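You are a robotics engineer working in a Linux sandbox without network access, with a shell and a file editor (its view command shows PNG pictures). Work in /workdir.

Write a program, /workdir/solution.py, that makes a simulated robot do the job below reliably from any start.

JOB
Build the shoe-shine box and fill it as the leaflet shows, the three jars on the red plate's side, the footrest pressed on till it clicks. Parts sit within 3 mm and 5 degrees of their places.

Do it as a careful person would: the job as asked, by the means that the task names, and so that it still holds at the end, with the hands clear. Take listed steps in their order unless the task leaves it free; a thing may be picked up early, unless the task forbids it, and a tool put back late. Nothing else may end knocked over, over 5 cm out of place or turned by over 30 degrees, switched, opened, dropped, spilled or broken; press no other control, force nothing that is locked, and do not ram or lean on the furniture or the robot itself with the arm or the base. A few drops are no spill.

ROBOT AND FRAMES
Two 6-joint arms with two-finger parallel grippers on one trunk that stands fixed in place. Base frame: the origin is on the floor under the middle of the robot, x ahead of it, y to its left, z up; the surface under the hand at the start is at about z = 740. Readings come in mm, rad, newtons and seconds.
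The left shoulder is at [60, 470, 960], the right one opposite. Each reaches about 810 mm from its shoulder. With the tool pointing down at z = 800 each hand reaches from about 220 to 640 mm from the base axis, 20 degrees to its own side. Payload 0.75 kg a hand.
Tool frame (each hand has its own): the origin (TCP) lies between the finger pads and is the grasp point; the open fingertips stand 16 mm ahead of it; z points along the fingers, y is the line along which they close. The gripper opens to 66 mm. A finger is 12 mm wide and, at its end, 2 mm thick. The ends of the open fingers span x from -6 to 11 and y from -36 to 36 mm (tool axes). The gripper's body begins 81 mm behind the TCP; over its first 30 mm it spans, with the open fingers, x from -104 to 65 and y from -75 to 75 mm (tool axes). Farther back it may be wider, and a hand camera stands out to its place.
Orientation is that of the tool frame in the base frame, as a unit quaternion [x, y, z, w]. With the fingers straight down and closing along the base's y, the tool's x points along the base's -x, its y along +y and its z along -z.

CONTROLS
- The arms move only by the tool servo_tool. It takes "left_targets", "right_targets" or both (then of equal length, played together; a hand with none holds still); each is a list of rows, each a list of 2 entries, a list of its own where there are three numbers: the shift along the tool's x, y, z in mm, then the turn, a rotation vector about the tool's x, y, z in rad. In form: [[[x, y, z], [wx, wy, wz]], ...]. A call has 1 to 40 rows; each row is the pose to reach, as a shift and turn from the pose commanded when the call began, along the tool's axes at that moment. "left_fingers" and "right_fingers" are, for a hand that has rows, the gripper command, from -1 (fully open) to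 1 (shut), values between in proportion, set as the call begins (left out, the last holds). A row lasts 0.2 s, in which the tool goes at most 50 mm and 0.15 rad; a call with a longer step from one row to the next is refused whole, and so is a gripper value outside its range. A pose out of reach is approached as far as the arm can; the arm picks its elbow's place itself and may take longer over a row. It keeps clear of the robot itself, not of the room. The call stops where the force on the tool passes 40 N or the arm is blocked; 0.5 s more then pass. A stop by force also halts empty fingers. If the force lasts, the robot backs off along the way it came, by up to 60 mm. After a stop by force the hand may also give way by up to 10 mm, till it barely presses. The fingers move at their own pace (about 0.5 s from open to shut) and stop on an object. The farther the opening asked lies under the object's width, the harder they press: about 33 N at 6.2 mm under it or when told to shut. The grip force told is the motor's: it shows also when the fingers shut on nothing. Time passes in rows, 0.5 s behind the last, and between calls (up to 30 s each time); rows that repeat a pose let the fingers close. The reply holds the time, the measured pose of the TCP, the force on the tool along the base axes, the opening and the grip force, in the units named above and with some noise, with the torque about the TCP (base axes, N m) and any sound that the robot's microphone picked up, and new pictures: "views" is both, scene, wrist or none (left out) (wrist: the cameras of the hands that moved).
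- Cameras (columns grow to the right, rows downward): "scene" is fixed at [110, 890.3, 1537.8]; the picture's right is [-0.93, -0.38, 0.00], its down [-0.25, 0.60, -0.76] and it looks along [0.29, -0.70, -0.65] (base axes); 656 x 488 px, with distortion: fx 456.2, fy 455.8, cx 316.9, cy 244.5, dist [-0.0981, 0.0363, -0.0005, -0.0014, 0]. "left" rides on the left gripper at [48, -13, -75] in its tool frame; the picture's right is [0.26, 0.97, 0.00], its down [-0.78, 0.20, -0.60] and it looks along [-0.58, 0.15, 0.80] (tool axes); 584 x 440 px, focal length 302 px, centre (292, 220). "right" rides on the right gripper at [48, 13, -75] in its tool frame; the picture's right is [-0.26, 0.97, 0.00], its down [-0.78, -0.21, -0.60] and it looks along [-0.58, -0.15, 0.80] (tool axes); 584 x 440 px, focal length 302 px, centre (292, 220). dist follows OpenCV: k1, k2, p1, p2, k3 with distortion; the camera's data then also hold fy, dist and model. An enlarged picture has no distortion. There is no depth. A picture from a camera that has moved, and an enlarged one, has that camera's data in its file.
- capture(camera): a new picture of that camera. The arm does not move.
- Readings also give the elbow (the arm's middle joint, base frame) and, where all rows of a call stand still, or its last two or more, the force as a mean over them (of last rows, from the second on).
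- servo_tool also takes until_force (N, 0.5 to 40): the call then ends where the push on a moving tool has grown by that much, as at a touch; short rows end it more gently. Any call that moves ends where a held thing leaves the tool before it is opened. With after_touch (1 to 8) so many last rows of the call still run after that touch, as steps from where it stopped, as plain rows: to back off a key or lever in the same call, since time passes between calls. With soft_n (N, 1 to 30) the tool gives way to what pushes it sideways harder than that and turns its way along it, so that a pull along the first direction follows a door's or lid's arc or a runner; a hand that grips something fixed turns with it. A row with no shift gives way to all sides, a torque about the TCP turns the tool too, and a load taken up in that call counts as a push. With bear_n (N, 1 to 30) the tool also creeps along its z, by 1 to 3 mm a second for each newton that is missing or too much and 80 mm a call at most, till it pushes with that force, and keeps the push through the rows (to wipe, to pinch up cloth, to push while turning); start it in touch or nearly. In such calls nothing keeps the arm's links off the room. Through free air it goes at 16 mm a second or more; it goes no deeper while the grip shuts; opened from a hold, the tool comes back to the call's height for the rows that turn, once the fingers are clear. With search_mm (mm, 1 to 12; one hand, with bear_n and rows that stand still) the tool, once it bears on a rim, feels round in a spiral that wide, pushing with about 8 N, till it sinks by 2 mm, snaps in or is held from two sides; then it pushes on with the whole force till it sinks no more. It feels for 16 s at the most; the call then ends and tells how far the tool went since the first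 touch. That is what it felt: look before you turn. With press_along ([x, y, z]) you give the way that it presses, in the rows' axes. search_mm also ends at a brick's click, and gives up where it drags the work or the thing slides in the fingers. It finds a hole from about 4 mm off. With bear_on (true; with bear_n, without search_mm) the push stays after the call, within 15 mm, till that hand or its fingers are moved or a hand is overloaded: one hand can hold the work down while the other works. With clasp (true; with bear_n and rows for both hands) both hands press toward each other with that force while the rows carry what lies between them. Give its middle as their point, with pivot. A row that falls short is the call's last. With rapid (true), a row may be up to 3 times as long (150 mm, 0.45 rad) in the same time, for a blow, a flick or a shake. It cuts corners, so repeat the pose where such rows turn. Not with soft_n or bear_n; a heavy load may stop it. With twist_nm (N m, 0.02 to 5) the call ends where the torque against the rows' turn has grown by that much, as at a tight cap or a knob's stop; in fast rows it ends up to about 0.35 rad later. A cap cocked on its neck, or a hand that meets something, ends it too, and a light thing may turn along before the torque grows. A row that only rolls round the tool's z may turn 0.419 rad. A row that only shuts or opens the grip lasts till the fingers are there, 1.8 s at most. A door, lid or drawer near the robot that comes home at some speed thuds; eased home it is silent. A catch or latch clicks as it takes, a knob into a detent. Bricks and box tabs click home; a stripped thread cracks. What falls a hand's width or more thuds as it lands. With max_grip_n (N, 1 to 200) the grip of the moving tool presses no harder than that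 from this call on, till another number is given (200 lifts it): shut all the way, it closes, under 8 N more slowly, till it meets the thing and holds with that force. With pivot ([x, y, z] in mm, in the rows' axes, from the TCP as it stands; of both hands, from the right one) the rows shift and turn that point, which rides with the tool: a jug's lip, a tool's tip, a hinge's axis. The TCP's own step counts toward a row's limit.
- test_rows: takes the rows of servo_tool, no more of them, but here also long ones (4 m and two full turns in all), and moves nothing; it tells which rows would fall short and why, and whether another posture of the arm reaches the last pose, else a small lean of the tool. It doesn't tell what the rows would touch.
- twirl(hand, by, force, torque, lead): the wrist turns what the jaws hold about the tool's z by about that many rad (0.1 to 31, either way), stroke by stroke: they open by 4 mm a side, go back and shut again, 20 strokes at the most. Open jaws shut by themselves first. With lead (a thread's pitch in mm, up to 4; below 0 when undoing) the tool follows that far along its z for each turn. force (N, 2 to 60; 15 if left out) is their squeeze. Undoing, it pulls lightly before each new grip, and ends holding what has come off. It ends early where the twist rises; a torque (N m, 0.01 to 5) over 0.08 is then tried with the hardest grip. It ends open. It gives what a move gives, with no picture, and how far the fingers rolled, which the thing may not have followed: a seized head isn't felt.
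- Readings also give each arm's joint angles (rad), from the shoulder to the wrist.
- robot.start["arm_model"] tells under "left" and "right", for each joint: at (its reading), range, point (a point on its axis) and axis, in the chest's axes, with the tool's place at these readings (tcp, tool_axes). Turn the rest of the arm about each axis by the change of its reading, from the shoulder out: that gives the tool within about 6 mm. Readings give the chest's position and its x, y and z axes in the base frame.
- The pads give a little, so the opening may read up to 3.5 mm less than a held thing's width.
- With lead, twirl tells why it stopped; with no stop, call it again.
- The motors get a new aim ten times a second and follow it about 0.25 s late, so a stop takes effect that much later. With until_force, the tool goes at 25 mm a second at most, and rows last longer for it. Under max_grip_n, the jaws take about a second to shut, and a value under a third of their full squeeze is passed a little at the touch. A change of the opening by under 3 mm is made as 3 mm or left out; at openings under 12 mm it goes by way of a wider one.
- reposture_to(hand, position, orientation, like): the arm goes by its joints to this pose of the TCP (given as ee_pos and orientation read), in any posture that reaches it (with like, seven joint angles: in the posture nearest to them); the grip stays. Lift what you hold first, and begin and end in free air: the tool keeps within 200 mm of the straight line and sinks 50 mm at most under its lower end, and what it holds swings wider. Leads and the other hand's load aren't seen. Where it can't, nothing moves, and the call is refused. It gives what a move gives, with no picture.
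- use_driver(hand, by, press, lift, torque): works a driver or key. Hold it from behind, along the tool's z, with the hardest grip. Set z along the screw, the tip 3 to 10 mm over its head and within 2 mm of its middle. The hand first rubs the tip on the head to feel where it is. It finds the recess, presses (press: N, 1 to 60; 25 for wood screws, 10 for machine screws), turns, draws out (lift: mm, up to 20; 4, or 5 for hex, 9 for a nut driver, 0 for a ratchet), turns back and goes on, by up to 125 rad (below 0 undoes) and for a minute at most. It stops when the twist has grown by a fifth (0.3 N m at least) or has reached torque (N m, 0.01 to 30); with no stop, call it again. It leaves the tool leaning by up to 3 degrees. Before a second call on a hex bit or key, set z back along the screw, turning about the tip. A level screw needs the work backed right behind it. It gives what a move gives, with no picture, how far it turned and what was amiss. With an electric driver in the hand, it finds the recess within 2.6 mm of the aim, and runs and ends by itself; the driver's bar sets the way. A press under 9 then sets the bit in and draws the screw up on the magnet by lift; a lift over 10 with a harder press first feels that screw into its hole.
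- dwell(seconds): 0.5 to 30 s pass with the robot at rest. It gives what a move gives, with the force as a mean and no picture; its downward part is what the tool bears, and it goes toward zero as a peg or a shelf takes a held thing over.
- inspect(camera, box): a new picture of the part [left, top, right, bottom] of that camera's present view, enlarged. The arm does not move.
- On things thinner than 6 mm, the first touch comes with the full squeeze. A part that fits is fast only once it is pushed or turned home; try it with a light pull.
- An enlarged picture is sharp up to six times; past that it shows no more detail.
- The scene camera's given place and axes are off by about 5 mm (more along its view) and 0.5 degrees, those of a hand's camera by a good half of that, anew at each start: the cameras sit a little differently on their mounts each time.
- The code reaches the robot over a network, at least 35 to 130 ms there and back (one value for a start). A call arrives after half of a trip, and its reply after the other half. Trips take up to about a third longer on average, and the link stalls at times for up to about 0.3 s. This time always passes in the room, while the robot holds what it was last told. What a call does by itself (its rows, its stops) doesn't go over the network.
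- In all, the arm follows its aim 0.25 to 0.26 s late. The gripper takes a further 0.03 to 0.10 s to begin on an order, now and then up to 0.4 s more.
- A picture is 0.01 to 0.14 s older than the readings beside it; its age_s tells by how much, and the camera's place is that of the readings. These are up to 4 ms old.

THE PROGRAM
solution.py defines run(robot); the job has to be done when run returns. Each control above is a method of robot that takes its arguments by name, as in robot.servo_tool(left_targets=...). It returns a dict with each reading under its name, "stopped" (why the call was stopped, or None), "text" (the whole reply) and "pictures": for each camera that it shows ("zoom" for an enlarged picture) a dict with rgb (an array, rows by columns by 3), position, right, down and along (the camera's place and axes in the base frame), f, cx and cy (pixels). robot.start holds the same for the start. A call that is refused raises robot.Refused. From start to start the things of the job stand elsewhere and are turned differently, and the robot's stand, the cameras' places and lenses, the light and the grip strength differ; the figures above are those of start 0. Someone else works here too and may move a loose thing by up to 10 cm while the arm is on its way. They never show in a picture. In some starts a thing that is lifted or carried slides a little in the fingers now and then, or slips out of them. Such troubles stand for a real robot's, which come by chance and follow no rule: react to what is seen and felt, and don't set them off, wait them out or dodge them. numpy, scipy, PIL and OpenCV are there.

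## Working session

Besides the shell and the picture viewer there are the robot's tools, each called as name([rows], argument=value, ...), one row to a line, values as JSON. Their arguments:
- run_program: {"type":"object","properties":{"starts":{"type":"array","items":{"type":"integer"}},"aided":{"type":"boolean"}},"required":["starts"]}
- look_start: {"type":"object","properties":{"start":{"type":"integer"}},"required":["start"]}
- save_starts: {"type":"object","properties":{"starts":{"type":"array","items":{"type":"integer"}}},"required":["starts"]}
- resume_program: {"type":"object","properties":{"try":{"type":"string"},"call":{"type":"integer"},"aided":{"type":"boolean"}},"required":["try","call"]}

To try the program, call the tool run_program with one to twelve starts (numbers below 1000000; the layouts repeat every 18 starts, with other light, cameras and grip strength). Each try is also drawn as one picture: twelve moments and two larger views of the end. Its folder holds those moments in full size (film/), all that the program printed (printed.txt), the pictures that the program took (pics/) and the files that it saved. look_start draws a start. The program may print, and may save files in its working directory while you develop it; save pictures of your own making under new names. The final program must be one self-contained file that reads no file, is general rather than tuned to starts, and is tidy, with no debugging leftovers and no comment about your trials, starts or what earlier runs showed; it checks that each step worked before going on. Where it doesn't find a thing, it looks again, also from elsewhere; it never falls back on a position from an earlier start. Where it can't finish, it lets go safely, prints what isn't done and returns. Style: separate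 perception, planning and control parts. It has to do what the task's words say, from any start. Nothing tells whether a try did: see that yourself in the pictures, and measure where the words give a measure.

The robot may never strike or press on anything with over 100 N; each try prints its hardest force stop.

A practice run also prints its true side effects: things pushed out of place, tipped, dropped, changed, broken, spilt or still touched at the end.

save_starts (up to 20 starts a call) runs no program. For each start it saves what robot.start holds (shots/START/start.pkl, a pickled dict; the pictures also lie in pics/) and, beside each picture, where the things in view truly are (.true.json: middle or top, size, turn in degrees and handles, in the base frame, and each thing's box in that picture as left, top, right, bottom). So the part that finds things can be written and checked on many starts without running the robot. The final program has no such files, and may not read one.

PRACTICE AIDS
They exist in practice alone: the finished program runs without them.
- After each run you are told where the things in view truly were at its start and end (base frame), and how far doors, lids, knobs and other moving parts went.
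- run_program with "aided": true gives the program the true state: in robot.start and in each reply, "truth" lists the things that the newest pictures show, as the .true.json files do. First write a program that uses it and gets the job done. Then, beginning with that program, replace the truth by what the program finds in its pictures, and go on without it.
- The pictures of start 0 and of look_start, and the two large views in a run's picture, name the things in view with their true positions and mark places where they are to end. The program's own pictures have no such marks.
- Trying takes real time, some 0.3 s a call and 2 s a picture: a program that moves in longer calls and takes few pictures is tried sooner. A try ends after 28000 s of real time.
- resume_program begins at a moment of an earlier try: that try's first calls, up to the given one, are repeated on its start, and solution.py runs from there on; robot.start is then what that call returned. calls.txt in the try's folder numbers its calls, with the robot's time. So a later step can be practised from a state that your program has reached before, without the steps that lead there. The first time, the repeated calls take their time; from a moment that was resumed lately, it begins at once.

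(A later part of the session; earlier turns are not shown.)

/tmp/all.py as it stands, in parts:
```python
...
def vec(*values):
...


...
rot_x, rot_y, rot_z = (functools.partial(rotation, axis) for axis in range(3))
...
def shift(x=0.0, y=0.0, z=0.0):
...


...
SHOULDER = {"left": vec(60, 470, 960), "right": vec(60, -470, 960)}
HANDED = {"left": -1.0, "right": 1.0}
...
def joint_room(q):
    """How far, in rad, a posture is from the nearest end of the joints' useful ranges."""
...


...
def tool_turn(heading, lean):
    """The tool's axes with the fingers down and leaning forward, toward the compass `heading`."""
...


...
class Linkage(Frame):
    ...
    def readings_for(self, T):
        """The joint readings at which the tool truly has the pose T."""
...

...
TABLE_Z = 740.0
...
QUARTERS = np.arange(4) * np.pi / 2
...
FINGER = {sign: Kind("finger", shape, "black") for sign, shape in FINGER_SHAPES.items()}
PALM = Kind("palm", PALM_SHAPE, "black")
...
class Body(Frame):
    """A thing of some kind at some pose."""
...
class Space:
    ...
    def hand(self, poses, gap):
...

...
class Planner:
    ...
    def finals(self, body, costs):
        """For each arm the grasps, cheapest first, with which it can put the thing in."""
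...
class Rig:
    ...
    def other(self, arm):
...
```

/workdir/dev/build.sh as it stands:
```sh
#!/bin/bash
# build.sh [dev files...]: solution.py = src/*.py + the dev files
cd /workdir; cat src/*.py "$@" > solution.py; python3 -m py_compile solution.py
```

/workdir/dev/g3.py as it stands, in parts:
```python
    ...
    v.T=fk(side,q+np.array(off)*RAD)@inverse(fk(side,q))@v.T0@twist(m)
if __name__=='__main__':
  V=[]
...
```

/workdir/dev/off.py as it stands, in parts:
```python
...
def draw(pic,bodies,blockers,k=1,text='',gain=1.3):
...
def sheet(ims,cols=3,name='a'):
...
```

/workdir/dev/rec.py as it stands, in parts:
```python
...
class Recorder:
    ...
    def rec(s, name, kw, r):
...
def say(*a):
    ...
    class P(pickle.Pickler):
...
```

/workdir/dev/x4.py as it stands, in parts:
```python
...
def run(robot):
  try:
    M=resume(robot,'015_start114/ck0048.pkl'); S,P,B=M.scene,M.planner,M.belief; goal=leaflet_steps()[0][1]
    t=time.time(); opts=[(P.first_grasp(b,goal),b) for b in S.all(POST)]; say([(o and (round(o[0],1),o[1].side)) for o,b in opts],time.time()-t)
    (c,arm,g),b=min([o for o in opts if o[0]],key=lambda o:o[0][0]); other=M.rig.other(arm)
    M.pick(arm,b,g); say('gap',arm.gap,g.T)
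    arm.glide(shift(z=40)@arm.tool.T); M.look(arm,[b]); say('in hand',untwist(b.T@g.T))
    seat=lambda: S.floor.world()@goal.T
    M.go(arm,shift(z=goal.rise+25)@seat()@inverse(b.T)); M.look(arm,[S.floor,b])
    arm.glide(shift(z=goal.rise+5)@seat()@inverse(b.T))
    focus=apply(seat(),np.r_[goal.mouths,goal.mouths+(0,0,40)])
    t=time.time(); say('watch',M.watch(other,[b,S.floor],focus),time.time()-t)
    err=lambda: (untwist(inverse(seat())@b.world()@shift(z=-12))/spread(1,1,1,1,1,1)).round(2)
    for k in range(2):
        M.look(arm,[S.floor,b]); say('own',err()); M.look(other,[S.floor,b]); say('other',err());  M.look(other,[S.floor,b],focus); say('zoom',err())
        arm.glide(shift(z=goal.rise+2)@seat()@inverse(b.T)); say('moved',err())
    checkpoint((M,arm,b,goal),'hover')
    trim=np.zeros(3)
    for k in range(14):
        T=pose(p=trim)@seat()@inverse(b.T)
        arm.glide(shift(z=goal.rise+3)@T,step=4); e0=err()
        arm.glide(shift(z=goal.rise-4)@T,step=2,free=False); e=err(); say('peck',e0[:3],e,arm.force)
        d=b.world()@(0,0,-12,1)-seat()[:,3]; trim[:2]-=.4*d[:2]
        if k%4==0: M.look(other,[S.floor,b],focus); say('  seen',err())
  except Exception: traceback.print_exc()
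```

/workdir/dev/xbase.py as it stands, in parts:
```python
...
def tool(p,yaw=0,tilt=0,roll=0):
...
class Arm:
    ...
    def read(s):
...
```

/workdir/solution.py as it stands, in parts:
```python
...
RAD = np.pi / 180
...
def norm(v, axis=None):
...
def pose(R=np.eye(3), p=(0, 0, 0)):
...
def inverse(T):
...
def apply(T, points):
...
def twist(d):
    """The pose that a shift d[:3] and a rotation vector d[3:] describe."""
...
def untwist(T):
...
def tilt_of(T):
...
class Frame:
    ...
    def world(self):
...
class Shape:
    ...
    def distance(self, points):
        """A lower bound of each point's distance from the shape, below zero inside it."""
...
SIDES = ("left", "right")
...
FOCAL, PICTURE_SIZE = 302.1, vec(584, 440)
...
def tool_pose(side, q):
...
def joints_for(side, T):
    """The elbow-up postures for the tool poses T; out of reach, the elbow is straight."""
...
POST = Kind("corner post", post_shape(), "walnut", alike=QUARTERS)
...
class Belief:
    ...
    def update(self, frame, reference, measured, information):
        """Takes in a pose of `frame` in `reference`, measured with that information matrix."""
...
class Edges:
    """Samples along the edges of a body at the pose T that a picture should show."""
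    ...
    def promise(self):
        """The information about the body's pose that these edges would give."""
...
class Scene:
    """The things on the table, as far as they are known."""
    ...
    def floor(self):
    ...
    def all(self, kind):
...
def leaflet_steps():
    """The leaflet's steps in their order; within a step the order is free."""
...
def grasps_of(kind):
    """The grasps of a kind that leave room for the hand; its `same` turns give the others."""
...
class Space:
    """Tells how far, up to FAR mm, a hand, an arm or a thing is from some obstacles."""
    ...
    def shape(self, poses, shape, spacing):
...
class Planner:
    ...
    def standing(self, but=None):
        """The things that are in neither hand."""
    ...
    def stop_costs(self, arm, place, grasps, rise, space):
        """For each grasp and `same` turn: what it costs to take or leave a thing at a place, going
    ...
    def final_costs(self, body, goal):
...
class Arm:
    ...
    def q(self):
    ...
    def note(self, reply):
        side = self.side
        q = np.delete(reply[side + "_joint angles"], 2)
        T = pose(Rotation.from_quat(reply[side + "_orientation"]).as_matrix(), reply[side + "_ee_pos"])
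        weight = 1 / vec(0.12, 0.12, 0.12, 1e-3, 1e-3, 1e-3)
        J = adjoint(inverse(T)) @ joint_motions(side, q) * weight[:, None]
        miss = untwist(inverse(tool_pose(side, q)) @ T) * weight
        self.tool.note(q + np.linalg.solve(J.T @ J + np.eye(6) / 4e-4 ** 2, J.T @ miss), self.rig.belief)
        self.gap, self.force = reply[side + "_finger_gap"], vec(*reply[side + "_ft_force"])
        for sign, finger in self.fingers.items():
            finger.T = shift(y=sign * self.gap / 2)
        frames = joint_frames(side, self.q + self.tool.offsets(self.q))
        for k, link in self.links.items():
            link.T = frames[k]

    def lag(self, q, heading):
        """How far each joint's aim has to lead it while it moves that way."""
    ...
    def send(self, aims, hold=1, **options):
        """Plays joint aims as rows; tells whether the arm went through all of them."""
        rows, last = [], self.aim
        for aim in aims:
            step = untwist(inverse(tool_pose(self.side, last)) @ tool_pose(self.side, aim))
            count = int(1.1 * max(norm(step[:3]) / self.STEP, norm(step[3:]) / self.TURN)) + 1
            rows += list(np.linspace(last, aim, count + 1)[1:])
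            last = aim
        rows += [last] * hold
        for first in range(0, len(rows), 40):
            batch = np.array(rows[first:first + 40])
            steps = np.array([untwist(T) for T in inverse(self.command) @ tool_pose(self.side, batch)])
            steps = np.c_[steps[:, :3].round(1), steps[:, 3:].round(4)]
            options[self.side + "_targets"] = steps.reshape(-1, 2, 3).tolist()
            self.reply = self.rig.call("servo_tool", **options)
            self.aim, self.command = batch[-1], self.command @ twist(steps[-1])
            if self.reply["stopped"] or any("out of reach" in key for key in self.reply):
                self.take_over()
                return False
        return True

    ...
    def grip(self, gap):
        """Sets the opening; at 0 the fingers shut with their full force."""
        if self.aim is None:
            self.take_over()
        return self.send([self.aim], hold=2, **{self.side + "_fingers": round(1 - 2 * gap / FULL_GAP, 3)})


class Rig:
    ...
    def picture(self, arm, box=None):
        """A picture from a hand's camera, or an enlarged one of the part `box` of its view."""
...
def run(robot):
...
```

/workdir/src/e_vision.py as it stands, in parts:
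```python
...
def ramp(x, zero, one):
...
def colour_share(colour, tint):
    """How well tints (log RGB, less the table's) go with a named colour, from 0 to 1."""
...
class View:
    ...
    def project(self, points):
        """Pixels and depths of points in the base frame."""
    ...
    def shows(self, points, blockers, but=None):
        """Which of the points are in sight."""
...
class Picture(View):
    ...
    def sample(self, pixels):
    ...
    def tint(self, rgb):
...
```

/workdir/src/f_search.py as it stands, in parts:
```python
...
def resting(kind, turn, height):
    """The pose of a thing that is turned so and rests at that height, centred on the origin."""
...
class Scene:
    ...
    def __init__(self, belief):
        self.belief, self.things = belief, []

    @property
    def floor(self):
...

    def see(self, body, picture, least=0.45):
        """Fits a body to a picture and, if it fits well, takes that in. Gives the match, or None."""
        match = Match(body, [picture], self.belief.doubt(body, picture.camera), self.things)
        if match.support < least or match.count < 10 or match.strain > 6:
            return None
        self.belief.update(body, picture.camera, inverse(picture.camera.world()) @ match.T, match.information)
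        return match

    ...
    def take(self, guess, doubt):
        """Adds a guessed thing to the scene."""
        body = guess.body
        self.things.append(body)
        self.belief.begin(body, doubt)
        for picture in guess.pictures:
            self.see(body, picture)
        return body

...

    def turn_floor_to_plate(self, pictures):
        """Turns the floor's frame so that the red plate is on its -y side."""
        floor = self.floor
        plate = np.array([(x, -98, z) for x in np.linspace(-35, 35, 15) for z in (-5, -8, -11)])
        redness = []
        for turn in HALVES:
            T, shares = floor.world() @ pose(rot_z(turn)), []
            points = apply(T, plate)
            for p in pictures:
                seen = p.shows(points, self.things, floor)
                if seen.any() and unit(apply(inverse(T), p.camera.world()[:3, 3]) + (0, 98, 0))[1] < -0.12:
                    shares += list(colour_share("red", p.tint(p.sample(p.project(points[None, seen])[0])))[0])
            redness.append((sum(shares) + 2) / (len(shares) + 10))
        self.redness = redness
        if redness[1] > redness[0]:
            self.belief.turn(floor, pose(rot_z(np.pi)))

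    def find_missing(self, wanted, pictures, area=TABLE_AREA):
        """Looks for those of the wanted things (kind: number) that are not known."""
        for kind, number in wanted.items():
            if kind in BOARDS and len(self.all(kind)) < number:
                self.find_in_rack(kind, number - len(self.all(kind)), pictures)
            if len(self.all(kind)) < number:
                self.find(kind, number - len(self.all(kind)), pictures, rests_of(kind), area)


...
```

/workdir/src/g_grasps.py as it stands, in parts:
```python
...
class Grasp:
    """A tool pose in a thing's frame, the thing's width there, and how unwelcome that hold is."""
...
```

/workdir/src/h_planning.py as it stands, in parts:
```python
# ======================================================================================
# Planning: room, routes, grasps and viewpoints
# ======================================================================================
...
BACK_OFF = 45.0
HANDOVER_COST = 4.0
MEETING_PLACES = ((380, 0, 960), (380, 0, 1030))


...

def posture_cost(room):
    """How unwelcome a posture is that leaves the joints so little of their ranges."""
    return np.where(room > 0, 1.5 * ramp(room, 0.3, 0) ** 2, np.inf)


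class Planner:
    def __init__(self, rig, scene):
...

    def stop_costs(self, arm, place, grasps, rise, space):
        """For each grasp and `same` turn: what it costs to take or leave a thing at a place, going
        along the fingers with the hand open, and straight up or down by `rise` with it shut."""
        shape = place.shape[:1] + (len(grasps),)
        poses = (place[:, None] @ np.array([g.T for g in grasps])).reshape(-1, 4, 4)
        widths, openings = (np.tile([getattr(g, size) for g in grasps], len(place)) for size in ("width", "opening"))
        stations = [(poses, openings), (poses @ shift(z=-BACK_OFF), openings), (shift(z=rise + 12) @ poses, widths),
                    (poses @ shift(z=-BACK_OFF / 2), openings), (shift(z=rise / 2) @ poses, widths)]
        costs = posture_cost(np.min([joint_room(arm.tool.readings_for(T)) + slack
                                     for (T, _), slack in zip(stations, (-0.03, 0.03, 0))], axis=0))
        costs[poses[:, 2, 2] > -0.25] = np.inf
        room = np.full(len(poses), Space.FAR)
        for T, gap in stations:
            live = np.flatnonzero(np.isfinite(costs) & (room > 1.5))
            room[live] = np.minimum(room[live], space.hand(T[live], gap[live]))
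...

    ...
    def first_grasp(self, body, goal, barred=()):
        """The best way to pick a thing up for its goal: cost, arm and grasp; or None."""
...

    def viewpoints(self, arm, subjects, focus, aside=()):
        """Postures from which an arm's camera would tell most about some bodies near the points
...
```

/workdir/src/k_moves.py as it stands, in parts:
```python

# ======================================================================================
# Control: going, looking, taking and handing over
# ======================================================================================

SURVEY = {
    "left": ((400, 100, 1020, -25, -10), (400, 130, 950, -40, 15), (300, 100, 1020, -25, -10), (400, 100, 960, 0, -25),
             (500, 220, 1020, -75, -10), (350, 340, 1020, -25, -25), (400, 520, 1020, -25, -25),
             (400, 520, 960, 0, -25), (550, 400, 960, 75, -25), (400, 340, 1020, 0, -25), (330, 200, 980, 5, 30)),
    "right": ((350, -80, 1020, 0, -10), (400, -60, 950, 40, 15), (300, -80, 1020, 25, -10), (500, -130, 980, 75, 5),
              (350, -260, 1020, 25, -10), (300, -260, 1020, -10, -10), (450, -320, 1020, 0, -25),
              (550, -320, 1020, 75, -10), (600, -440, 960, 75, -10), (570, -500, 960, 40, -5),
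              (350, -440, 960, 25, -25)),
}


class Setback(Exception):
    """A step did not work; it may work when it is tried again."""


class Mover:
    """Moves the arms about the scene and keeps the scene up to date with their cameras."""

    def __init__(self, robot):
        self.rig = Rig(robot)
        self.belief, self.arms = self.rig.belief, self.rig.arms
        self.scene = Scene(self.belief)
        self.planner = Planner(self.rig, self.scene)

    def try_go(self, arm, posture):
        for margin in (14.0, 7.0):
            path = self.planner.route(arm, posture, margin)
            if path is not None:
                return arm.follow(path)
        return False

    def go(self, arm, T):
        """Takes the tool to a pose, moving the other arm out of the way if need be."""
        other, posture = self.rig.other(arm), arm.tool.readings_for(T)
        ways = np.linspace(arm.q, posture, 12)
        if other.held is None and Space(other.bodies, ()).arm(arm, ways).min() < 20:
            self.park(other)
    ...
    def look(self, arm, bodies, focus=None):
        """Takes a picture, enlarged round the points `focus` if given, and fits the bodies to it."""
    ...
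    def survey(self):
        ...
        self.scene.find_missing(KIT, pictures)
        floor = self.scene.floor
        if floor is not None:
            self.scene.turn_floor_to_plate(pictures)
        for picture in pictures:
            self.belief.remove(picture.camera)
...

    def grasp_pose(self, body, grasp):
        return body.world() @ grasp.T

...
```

```bash
cd /workdir && cat > dev/mock.py <<'E'


# ---- dev only: a kinematic stand-in for the robot; seeing always succeeds
class Mock:
    class Refused(Exception): pass
    def __init__(s): s.start = {'t': 0}; s.t = 0; s.M = None
    def bind(s, M):
        s.M = M; s.q = {a.side: a.q.copy() for a in M.arms}; s.gap = {a.side: a.gap for a in M.arms}
        s.C = {a.side: None if a.command is None else a.command.copy() for a in M.arms}
    def reply(s):
        r = dict(t=s.t, stopped=None, pictures={}, text='')
        for k in SIDES:
            T = tool_pose(k, s.q[k]); r.update({k + '_ee_pos': T[:3, 3], k + '_orientation': Rotation.from_matrix(T[:3, :3]).as_quat(), k + '_joint angles': np.insert(s.q[k], 2, 0), k + '_finger_gap': s.gap[k], k + '_ft_force': [0, 0, 0]})
        return r
    def reposture_to(s, hand, position, orientation, like): s.C[hand] = pose(Rotation.from_quat(orientation).as_matrix(), position); return s.reply()
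    def servo_tool(s, **kw):
        for a in s.M.arms:
            rows = kw.get(a.side + '_targets')
            if not rows: continue
            assert len(rows) <= 40; s.t += .5 + .2 * len(rows); last = np.eye(4)
            for r in rows:
                T = twist(np.ravel(r)); d = untwist(inverse(last) @ T); last = T
                assert norm(d[:3]) <= 50 and norm(d[3:]) <= .15, d
            s.C[a.side] = s.C[a.side] @ last; q = joints_for(a.side, s.C[a.side]); s.q[a.side] = q - a.lag(q, a.heading)
            f = kw.get(a.side + '_fingers')
            if f is not None:
                line = apply(a.tool.T, [(0, y, z) for y in np.arange(-33, 33.1, .5) for z in (0, 7, 14)]); w = 0
                for b in s.M.scene.things:
                    ins = b.shape.distance(apply(inverse(b.world()), line)).reshape(-1, 3).min(1) < 0
                    if ins.any(): w = max(w, np.ptp(np.flatnonzero(ins)) * .5 - 1)
                s.gap[a.side] = max((1 - f) * 33, min(w, s.gap[a.side]))
        return s.reply()
    def dwell(s, **kw): return s.reply()
    def capture(s, camera, box=None):
        p = dict(rgb=np.full((440, 584, 3), 128, np.uint8), f=FOCAL, cx=292, cy=220); return dict(pictures={camera: p, 'zoom': p})
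    inspect = capture
class _Seen: support, count, strain = .8, 100, 1.
def _mock_see(self, body, picture, least=.45):
    e = Edges(picture, body, body.world(), self.things)
    if len(e) < 10: say('mock: cannot see', body.kind.name); return None
    self.belief.update(body, picture.camera, inverse(picture.camera.world()) @ body.world(), e.promise()); return _Seen
Scene.see = _mock_see
_undump = undump
def undump(name):
    o = _undump(name); MOCK.bind(o[0] if isinstance(o, tuple) else o); return o
cv2.imwrite = lambda *a: None
if __name__ == '__main__':
    MOCK = Mock(); os.makedirs('/tmp/mock%d' % os.getpid()); os.chdir('/tmp/mock%d' % os.getpid()); run(MOCK); print(open('say.txt').read()); os.system('rm -r /tmp/mock%d' % os.getpid())
E
cat > dev/dry.sh <<'E'
#!/bin/bash
# dry.sh [args]: runs solution.py against the kinematic mock
cd /workdir; cat solution.py dev/mock.py > /tmp/dry$$.py; OMP_NUM_THREADS=1 OPENBLAS_NUM_THREADS=1 python3 /tmp/dry$$.py "$@"; mv /tmp/dry$$.py /tmp/dry.py
E
chmod +x dev/dry.sh; cat >> dev/off.py <<'E'
exec(open('/workdir/dev/rec.py').read().split('def checkpoint')[0])
E
python3 - <<'E'
exec(open('/workdir/dev/off.py').read())
M=undump('runs/015_start114/ck0048.pkl'); S,P=M.scene,M.planner; goal=leaflet_steps()[0][1]
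print(S.floor.T,goal.T)
for b in S.things: print(b.kind.name,b.T[:3,3].round(),round(tilt_of(b.T)/RAD),end='; ')
b=S.all(POST)[0]; print({a.side:c.min() for a,c in P.final_costs(b,goal).items()})
print(P.stop_costs(M.arms[1],b.world()[None],grasps_of(POST),30,Space(P.standing(b))).min())
E
```

```text
[[  0.04  -1.    -0.   434.58]
 [  1.     0.04  -0.    74.78]
 [  0.    -0.     1.   759.12]
 [  0.     0.     0.     1.  ]] [[  0.  -1.   0. 125.]
 [  1.   0.   0. -78.]
 [  0.   0.   1.   0.]
 [  0.   0.   0.   1.]]
box floor [435.  75. 759.] 0; long panel [475. 422. 746.] 0; long panel [476. 462. 746.] 0; short panel [475. 382. 746.] 0; short panel [475. 342. 746.] 0; handle board [476. 502. 746.] 0; divider [474. 262. 746.] 0; divider [474. 302. 746.] 0; leaflet [657. 248. 741.] 0; post holder [ 392. -242.  741.] 0; footrest [ 305. -269.  741.] 0; rail [276. -38. 739.] 0; rail [281. 218. 739.] 0; bottle [ 663. -115.  739.] 0; can [591.  70. 737.] 0; brush [ 481. -304.  739.] 0; brown jar [ 476. -179.  739.] 0; black jar [ 569. -182.  738.] 0; corner post [ 493. -423.  751.] 0; corner post [ 439. -420.  751.] 0; corner post [ 597. -319.  751.] 0; corner post [ 659. -188.  751.] 0; white jar [ 742. -317.  739.] 0; {'left': np.float64(0.04296121998633099), 'right': np.float64(inf)}
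2.551468519240707e-06
```

```bash
cd /workdir && python3 - <<'E'
exec(open('/workdir/dev/off.py').read())
M,pics=undump('runs/015_start114/survey.pkl'); S,P=M.scene,M.planner; goal=leaflet_steps()[0][1]; L,R=M.arms
b=S.all(POST)[0]; fin=P.finals(b,P.final_costs(b,goal))[L]; gs=grasps_of(POST)
c=P.stop_costs(R,b.world()[None],gs,30,Space(P.standing(b)))[0]; print(len(fin),np.isfinite(c).sum())
poses=np.array([g.T for g in fin]); op=np.array([g.opening for g in fin]); out=[]
for k in np.flatnonzero(np.isfinite(c)):
    given=gs[k]; hand=[Body(FINGER[s],given.T@shift(y=s*gap/2)) for s in(-1,1) for gap in(given.width,given.opening)]+[Body(PALM,given.T)]
    ap=Space(hand,()).hand(poses,op); j=ap.argmax()
    out.append((round(ap[j],1),round(c[k],1),given.T[:3,3].round(),given.T[:3,2].round(1),fin[j].T[:3,3].round(),fin[j].T[:3,2].round(1),round(fin[j].cost,1)))
for o in sorted(out,key=lambda o:-o[0])[:8]: print(*o)
ims=[]
for p in pics:
    T=S.floor.world(); pts=apply(T,[(0,98,-8)]); 
    if p.shows(pts,[])[0] and p.camera.world()[0,3]<pts[0,0]:
        u=p.project(pts)[0][0].astype(int).clip((70,30),(514,410)); ims.append(draw(p,[S.floor],[],3,'')[3*u[1]-90:3*u[1]+90,3*u[0]-210:3*u[0]+210])
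print(len(ims)); sheet(ims,3)
E
```

```text
58 64
-2.5 0.4 [ 0.  0. 36.] [ 0.3  0.  -1. ] [ 0.  0. 26.] [-0.9  0.  -0.5] 1.9
-3.6 1.9 [ 0.  0. 36.] [ 0.3  0.  -1. ] [ 6.  0. 29.] [-0.7  0.  -0.7] 2.3
-3.7 1.6 [ 0. -6. 29.] [ 0.   0.7 -0.7] [ 0.  0. 36.] [ 0.  -0.3 -1. ] 1.0
-4.2 1.4 [ 0.  0. 36.] [ 0.  -0.5 -0.9] [ 0.  0. 36.] [ 0.   0.7 -0.7] 1.2
-4.5 1.8 [ 0.  0. 12.] [ 0.   0.7 -0.7] [ 0.  0. 36.] [ 0.  -0.3 -1. ] 1.0
-4.6 0.1 [ 0.  0. 12.] [ 0.  0. -1.] [ 7.  0. 27.] [-0.9  0.  -0.5] 2.7
-4.6 0.0 [ 0.  0. 12.] [ 0.  0. -1.] [ 7.  0. 27.] [-0.9  0.  -0.5] 2.7
-4.9 1.6 [ 0.  0. 36.] [ 0.  -0.5 -0.9] [ 0. -4. 30.] [ 0.   0.5 -0.9] 1.5
2
```

View /workdir/dev/v/a.png

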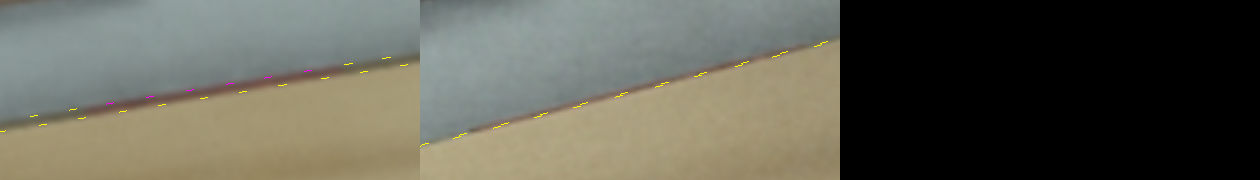

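```bash
cd /workdir && python3 - <<'E'
p='src/h_planning.py'; s=open(p).read()
i=s.index("    def stop_costs(self"); j=s.index("    def viewpoints(self")
s=s[:i]+s[j:]
s=s.replace('''HANDOVER_COST = 4.0
MEETING_PLACES = ((380, 0, 960), (380, 0, 1030))
''','').replace('''def posture_cost(room):
    """How unwelcome a posture is that leaves the joints so little of their ranges."""
    return np.where(room > 0, 1.5 * ramp(room, 0.3, 0) ** 2, np.inf)


''','').replace("# Planning: room, routes, grasps and viewpoints","# Planning: room, routes and viewpoints")
open(p,'w').write(s)
open('src/i_transfer.py','w').write('''

# ======================================================================================
# Planning: by which hands and grasps a thing gets to its goal
# ======================================================================================

REGRASP_COST, HANDOVER_COST = 4.0, 12.0
MEETING_PLACES = ((380, 0, 960), (380, 0, 1030))
STAGE_RISE = 45.0


def stop_costs(arm, places, grasps, rise, space):
    """For each place and grasp, what it costs to take or leave a thing there: going along the
    fingers with the hand open, and straight up or down by `rise` with it shut."""
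    poses = (places[..., None, :, :] @ np.array([g.T for g in grasps]))
    widths, openings = (np.broadcast_to([getattr(g, size) for g in grasps], poses.shape[:-2])
                        for size in ("width", "opening"))
    stations = [(poses, openings), (poses @ shift(z=-BACK_OFF), openings), (shift(z=rise + 10) @ poses, widths),
                (poses @ shift(z=-BACK_OFF / 2), openings), (shift(z=rise / 2) @ poses, widths)]
    ease, room = np.where(poses[..., 2, 2] < -0.25, 1.0, -1.0), np.full(widths.shape, Space.FAR)
    for (T, _), slack in zip(stations, (-0.03, 0.03, 0.0)):
        live = ease > 0
        ease[live] = np.minimum(ease[live], joint_room(arm.tool.readings_for(T[live])) + slack)
    for T, gap in stations:
        live = (ease > 0) & (room > 1.5)
        room[live] = np.minimum(room[live], space.hand(T[live], gap[live]))
    costs = 1.5 * ramp(ease, 0.3, 0) ** 2 + 2 * ramp(room, 7, 1.5) ** 2 + 2.5 * (1 + poses[..., 2, 2])
    return np.where((ease > 0) & (room > 1.5), costs, np.inf)


def placing_costs(arm, floor, goal, grasps, space):
    """For each grasp, what it costs to put a thing in at its goal, and how it is turned there.

    A round thing may be set down a little tilted, as it rights itself.
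    """
    tilts = vec(0, -7, 7) * RAD if goal.kind.round else vec(0)
    turns = shift(z=23 * np.abs(tilts)) @ pose(rot_z(goal.kind.same))[:, None] @ pose(rot_x(tilts))
    turns = turns.reshape(-1, 4, 4)
    costs = stop_costs(arm, floor @ goal.T @ turns, grasps, goal.rise, space) + 0.3 * turns[:, 2, 3:]
    return costs.min(0) + [g.cost for g in grasps], turns[costs.argmin(0)]


class Transfer:
    """The ways from anywhere to a thing's goal: direct, set down and taken anew, or handed over."""

    def __init__(self, planner, body, goal):
        self.rig, self.scene, self.body, self.goal = planner.rig, planner.scene, body, goal
        self.others = planner.standing(body)
        self.space, self.grasps = Space(self.others), grasps_of(body.kind)
        self.turns = pose(rot_z(body.kind.same))
        self.direct = {arm: self._placing(arm, self.grasps)[0] for arm in self.rig.arms}

    def _placing(self, arm, grasps):
        return placing_costs(arm, self.scene.floor.world(), self.goal, grasps, self.space)

    @functools.cached_property
    def stages(self):
        """Poses on the table or the box's floor, between the arms, where the thing can be left."""
        kind, floor = self.body.kind, self.scene.floor
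        attitudes = [rot_z(yaw) for yaw in np.arange(0, 2 * np.pi / len(kind.same) - 1e-6, np.pi / 6)]
        if tilt_of(self.body.world()) > 0.8 and kind is POST:
            attitudes += [rot_z(yaw) @ rot_y(np.pi / 2) @ rot_z(side) for yaw in np.arange(8) * np.pi / 4 for side in QUARTERS]
        x, y = (grid.ravel() for grid in np.meshgrid(np.arange(290, 520, 12), np.arange(-160, 161, 16)))
        reach = np.hypot(x - SHOULDER["left"][0], np.abs(y) + SHOULDER["left"][1])
        on_floor, on_table = Space([b for b in self.others if b is not floor], ()), Space(self.others, ())
        stages = []
        for attitude in attitudes:
            poses = shift(x, y) @ resting(kind, attitude, TABLE_Z)
            corners = apply(poses, list(itertools.product(*zip(kind.shape.low, kind.shape.high))))
            over = (np.abs(apply(inverse(floor.world()), corners)[..., :2]) < (140, 68)).all((1, 2))
            beside = ~over & self.scene.on_table(corners).all(1)
            poses[over, 2, 3] += floor.world()[2, 3] - TABLE_Z
            room = np.zeros(len(poses))
            for some, space in ((over, on_floor), (beside, on_table)):
                room[some] = np.minimum(*(space.shape(shift(z=z) @ poses[some], kind.shape, 8) for z in (0, 35)))
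            for some in (over & (room > 7), beside & (room > 7)):
                if some.any():
                    stages.append(poses[some][(reach - 4 * room)[some].argmin()])
        return np.reshape(stages, (-1, 4, 4))

    def _stage_stops(self, arm, grasps):
        return stop_costs(arm, self.stages[:, None] @ self.turns, grasps, STAGE_RISE, self.space)

    @functools.cached_property
    def prospects(self):
        """What the rest of the way costs from each stage, and from each arm's each grasp."""
        holding = np.array([g.cost for g in self.grasps])
        stops = {arm: self._stage_stops(arm, self.grasps).min(1) for arm in self.rig.arms}
        onward = dict(self.direct)
        for _ in range(3):
            staged = REGRASP_COST + np.min([(stops[arm] + onward[arm]).min(1) for arm in onward], axis=0)
            for arm in onward:
                by_stage = (stops[arm] + staged[:, None]).min(0, initial=np.inf) + holding
                onward[arm] = np.minimum(self.direct[arm], by_stage)
        return staged, onward

    def handover(self, giver, given):
        """How the other hand can take the thing from a grasp: cost, its grasp, the giver's pose."""
        taker, shape = self.rig.other(giver), self.body.shape
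        hand = Space([Body(FINGER[sign], given.T @ shift(y=sign * gap / 2)) for sign in (-1, 1)
                      for gap in (given.width, given.opening)] + [Body(PALM, given.T)], ())
        headings = HANDED[giver.side] * vec(20, 45, 70, 95, 120) * RAD
        attitudes = tool_turn(headings[:, None], vec(10, 30, 50, 70, 90) * RAD)[:, :, None] @ rot_z(np.arange(12) * np.pi / 6)
        tools = pose(attitudes.reshape(-1, 1, 3, 3), MEETING_PLACES).reshape(-1, 4, 4)
        tools = tools @ pose(p=-apply(inverse(given.T), shape.middle))
        ease = joint_room(giver.tool.readings_for(tools))
        usable = ease > 0.1
        usable[usable] = np.minimum(self.space.hand(tools[usable], given.width),
                                    self.space.shape(tools[usable] @ inverse(given.T), shape, 8)) > 20
        tools, ease, costs = tools[usable], ease[usable], self.prospects[1][taker]
        for k in np.argsort(costs)[:np.isfinite(costs).sum()]:
            for turn in self.turns[::1 + len(self.turns) // 12]:
                grasp = Grasp(turn @ self.grasps[k].T, self.grasps[k].width)
                way = grasp.T @ shift(z=-BACK_OFF * vec(0, 0.5, 1))
                if len(tools) and hand.hand(way, grasp.opening).min() > 10:
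                    taking = (tools @ inverse(given.T))[:, None] @ way
                    both = np.minimum(ease, joint_room(taker.tool.readings_for(taking)).min(1))
                    best = both.argmax()
                    if both[best] > 0.1 and self.space.hand(taking[best], grasp.opening).min() > 20:
                        return HANDOVER_COST + costs[k], grasp, tools[best]
        return np.inf, None, None

    def pickup(self):
        """The best way to take the thing from where it rests: cost, arm and grasp."""
        stops = {arm: stop_costs(arm, self.body.world() @ self.turns, self.grasps, 30, self.space)
                 for arm in self.rig.arms}

        def options(onward):
            for arm, costs in stops.items():
                total = costs.min(0) + onward[arm]
                for k in np.argsort(total)[:6]:
                    grasp = self.grasps[k]
                    yield total[k], arm, Grasp(self.turns[costs[:, k].argmin()] @ grasp.T, grasp.width)

        def cheapest(some):
            return min(some, key=lambda option: option[0])

        best = cheapest(options(self.direct))
        if best[0] > REGRASP_COST:
            best = cheapest(options(self.prospects[1]))
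        if best[0] == np.inf:
            holding = dict.fromkeys(stops, [g.cost for g in self.grasps])
            best = cheapest([best] + [(cost + self.handover(arm, grasp)[0], arm, grasp)
                                      for cost, arm, grasp in options(holding) if cost < np.inf])
        return best

    def next_move(self, arm):
        """What to do with the thing in a hand: ("place", its turn at the goal), ("stage", a pose),
        ("hand over", (the other hand's grasp, this hand's pose)) or (None, None)."""
        held = Grasp(inverse(self.body.T), arm.gap)
        cost, turn = (column[0] for column in self._placing(arm, [held]))
        if cost < 2 * REGRASP_COST:
            return "place", turn
        costs = self._stage_stops(arm, [held])[..., 0] + self.prospects[0][:, None]
        if min(cost, costs.min(initial=np.inf)) == np.inf:
            cost, *meeting = self.handover(arm, held)
            return ("hand over", meeting) if cost < np.inf else (None, None)
        if cost <= costs.min(initial=np.inf):
            return "place", turn
        stage, turn = np.unravel_index(costs.argmin(), costs.shape)
        return "stage", self.stages[stage] @ self.turns[turn]
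''')
p='src/f_search.py'; s=open(p).read()
i=s.index("    def turn_floor_to_plate"); j=s.index("    def find_missing")
s=s[:i]+s[j:]
s=s.replace("        self.belief, self.things = belief, []\n","        self.belief, self.things = belief, []\n        self.footprints = np.zeros((0, 2))\n")
s=s.replace("        self.things.append(body)\n","        self.things.append(body)\n        self.footprints = np.r_[self.footprints, apply(body.T, body.shape.spots)[:, :2]]\n")
s=s.replace('''    def see(self, body''','''    def on_table(self, points):
        """Which points lie among the places where things have stood, and so over the table."""
        edges = ConvexHull(self.footprints).equations
        return (points[..., :2] @ edges[:, :2].T + edges[:, 2]).max(-1) < 8

    def see(self, body''')
open(p,'w').write(s)
p='src/k_moves.py'; s=open(p).read()
s=s.replace('''        floor = self.scene.floor
        if floor is not None:
            self.scene.turn_floor_to_plate(pictures)
''','')
s=s.replace('''    def grasp_pose(self''','''    def find_plate(self):
        """Looks at the floor's near side, and turns its frame so that the red plate is at -y."""
        floor = self.scene.floor
        if floor.world()[0, 1] < 0:
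            self.belief.turn(floor, pose(rot_z(np.pi)))
        side = np.array([(x, -98, z) for x in np.linspace(-35, 35, 15) for z in (-5, -8, -11)])
        for arm, back in itertools.product(self.arms, (60, 30)):
            spot = apply(floor.world(), (0, -98, 0)) + (-back, -40 * HANDED[arm.side], 150)
            try:
                self.go(arm, pose(tool_turn(20 * RAD * HANDED[arm.side], 15 * RAD), spot))
            except Setback:
                continue
            self.look(arm, [floor])
            points = apply(floor.world(), side)
            picture, _ = self.look(arm, [], points)
            points = points[picture.shows(points, self.scene.things, floor)]
            if len(points) > 10:
                tints = picture.tint(picture.sample(picture.project(points[None])[0]))
                red, tan = (colour_share(colour, tints).mean() for colour in ("red", "tan"))
                self.redness = red, tan
                if abs(red - tan) > 0.3:
                    self.belief.turn(floor, pose(rot_z(np.pi * (tan > red))))
                    return
        raise Setback("the red plate cannot be made out")

    def grasp_pose(self''')
open(p,'w').write(s)
p='dev/x4.py'; s=open(p).read()
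s=s.replace("goal=leaflet_steps()[0][1]","goal=leaflet_steps()[0][1]\n    S.footprints=np.vstack([apply(b.T,b.shape.spots)[:,:2] for b in S.things]); M.find_plate(); say(M.redness)")
s=s.replace("P.first_grasp(b,goal)","Transfer(P,b,goal).pickup()")
open(p,'w').write(s)
p='dev/mock.py'; s=open(p).read()
s=s.replace("_undump = undump","""def _plate(self):
    self.redness = 0
    if self.scene.floor.world()[0, 1] < 0: self.belief.turn(self.scene.floor, pose(rot_z(np.pi)))
Mover.find_plate = _plate
_undump = undump""")
open(p,'w').write(s)
E
dev/build.sh dev/rec.py dev/x4.py && dev/dry.sh 2>&1 | cut -c1-200 | head -30
```

```text
Traceback (most recent call last):
  File "/tmp/dry3661.py", line 1935, in run
    M.pick(arm,b,g); say('gap',arm.gap,g.T)
    ~~~~~~^^^^^^^^^
  File "/tmp/dry3661.py", line 1862, in pick
    raise Setback(f"the fingers missed the {body.kind.name}")
Setback: the fingers missed the corner post
[48] 0
[48] [(np.float64(0.0), 'right'), (np.float64(0.0), 'right'), (np.float64(0.2), 'right'), (np.float64(2.2), 'right')] 0.6763279438018799
```

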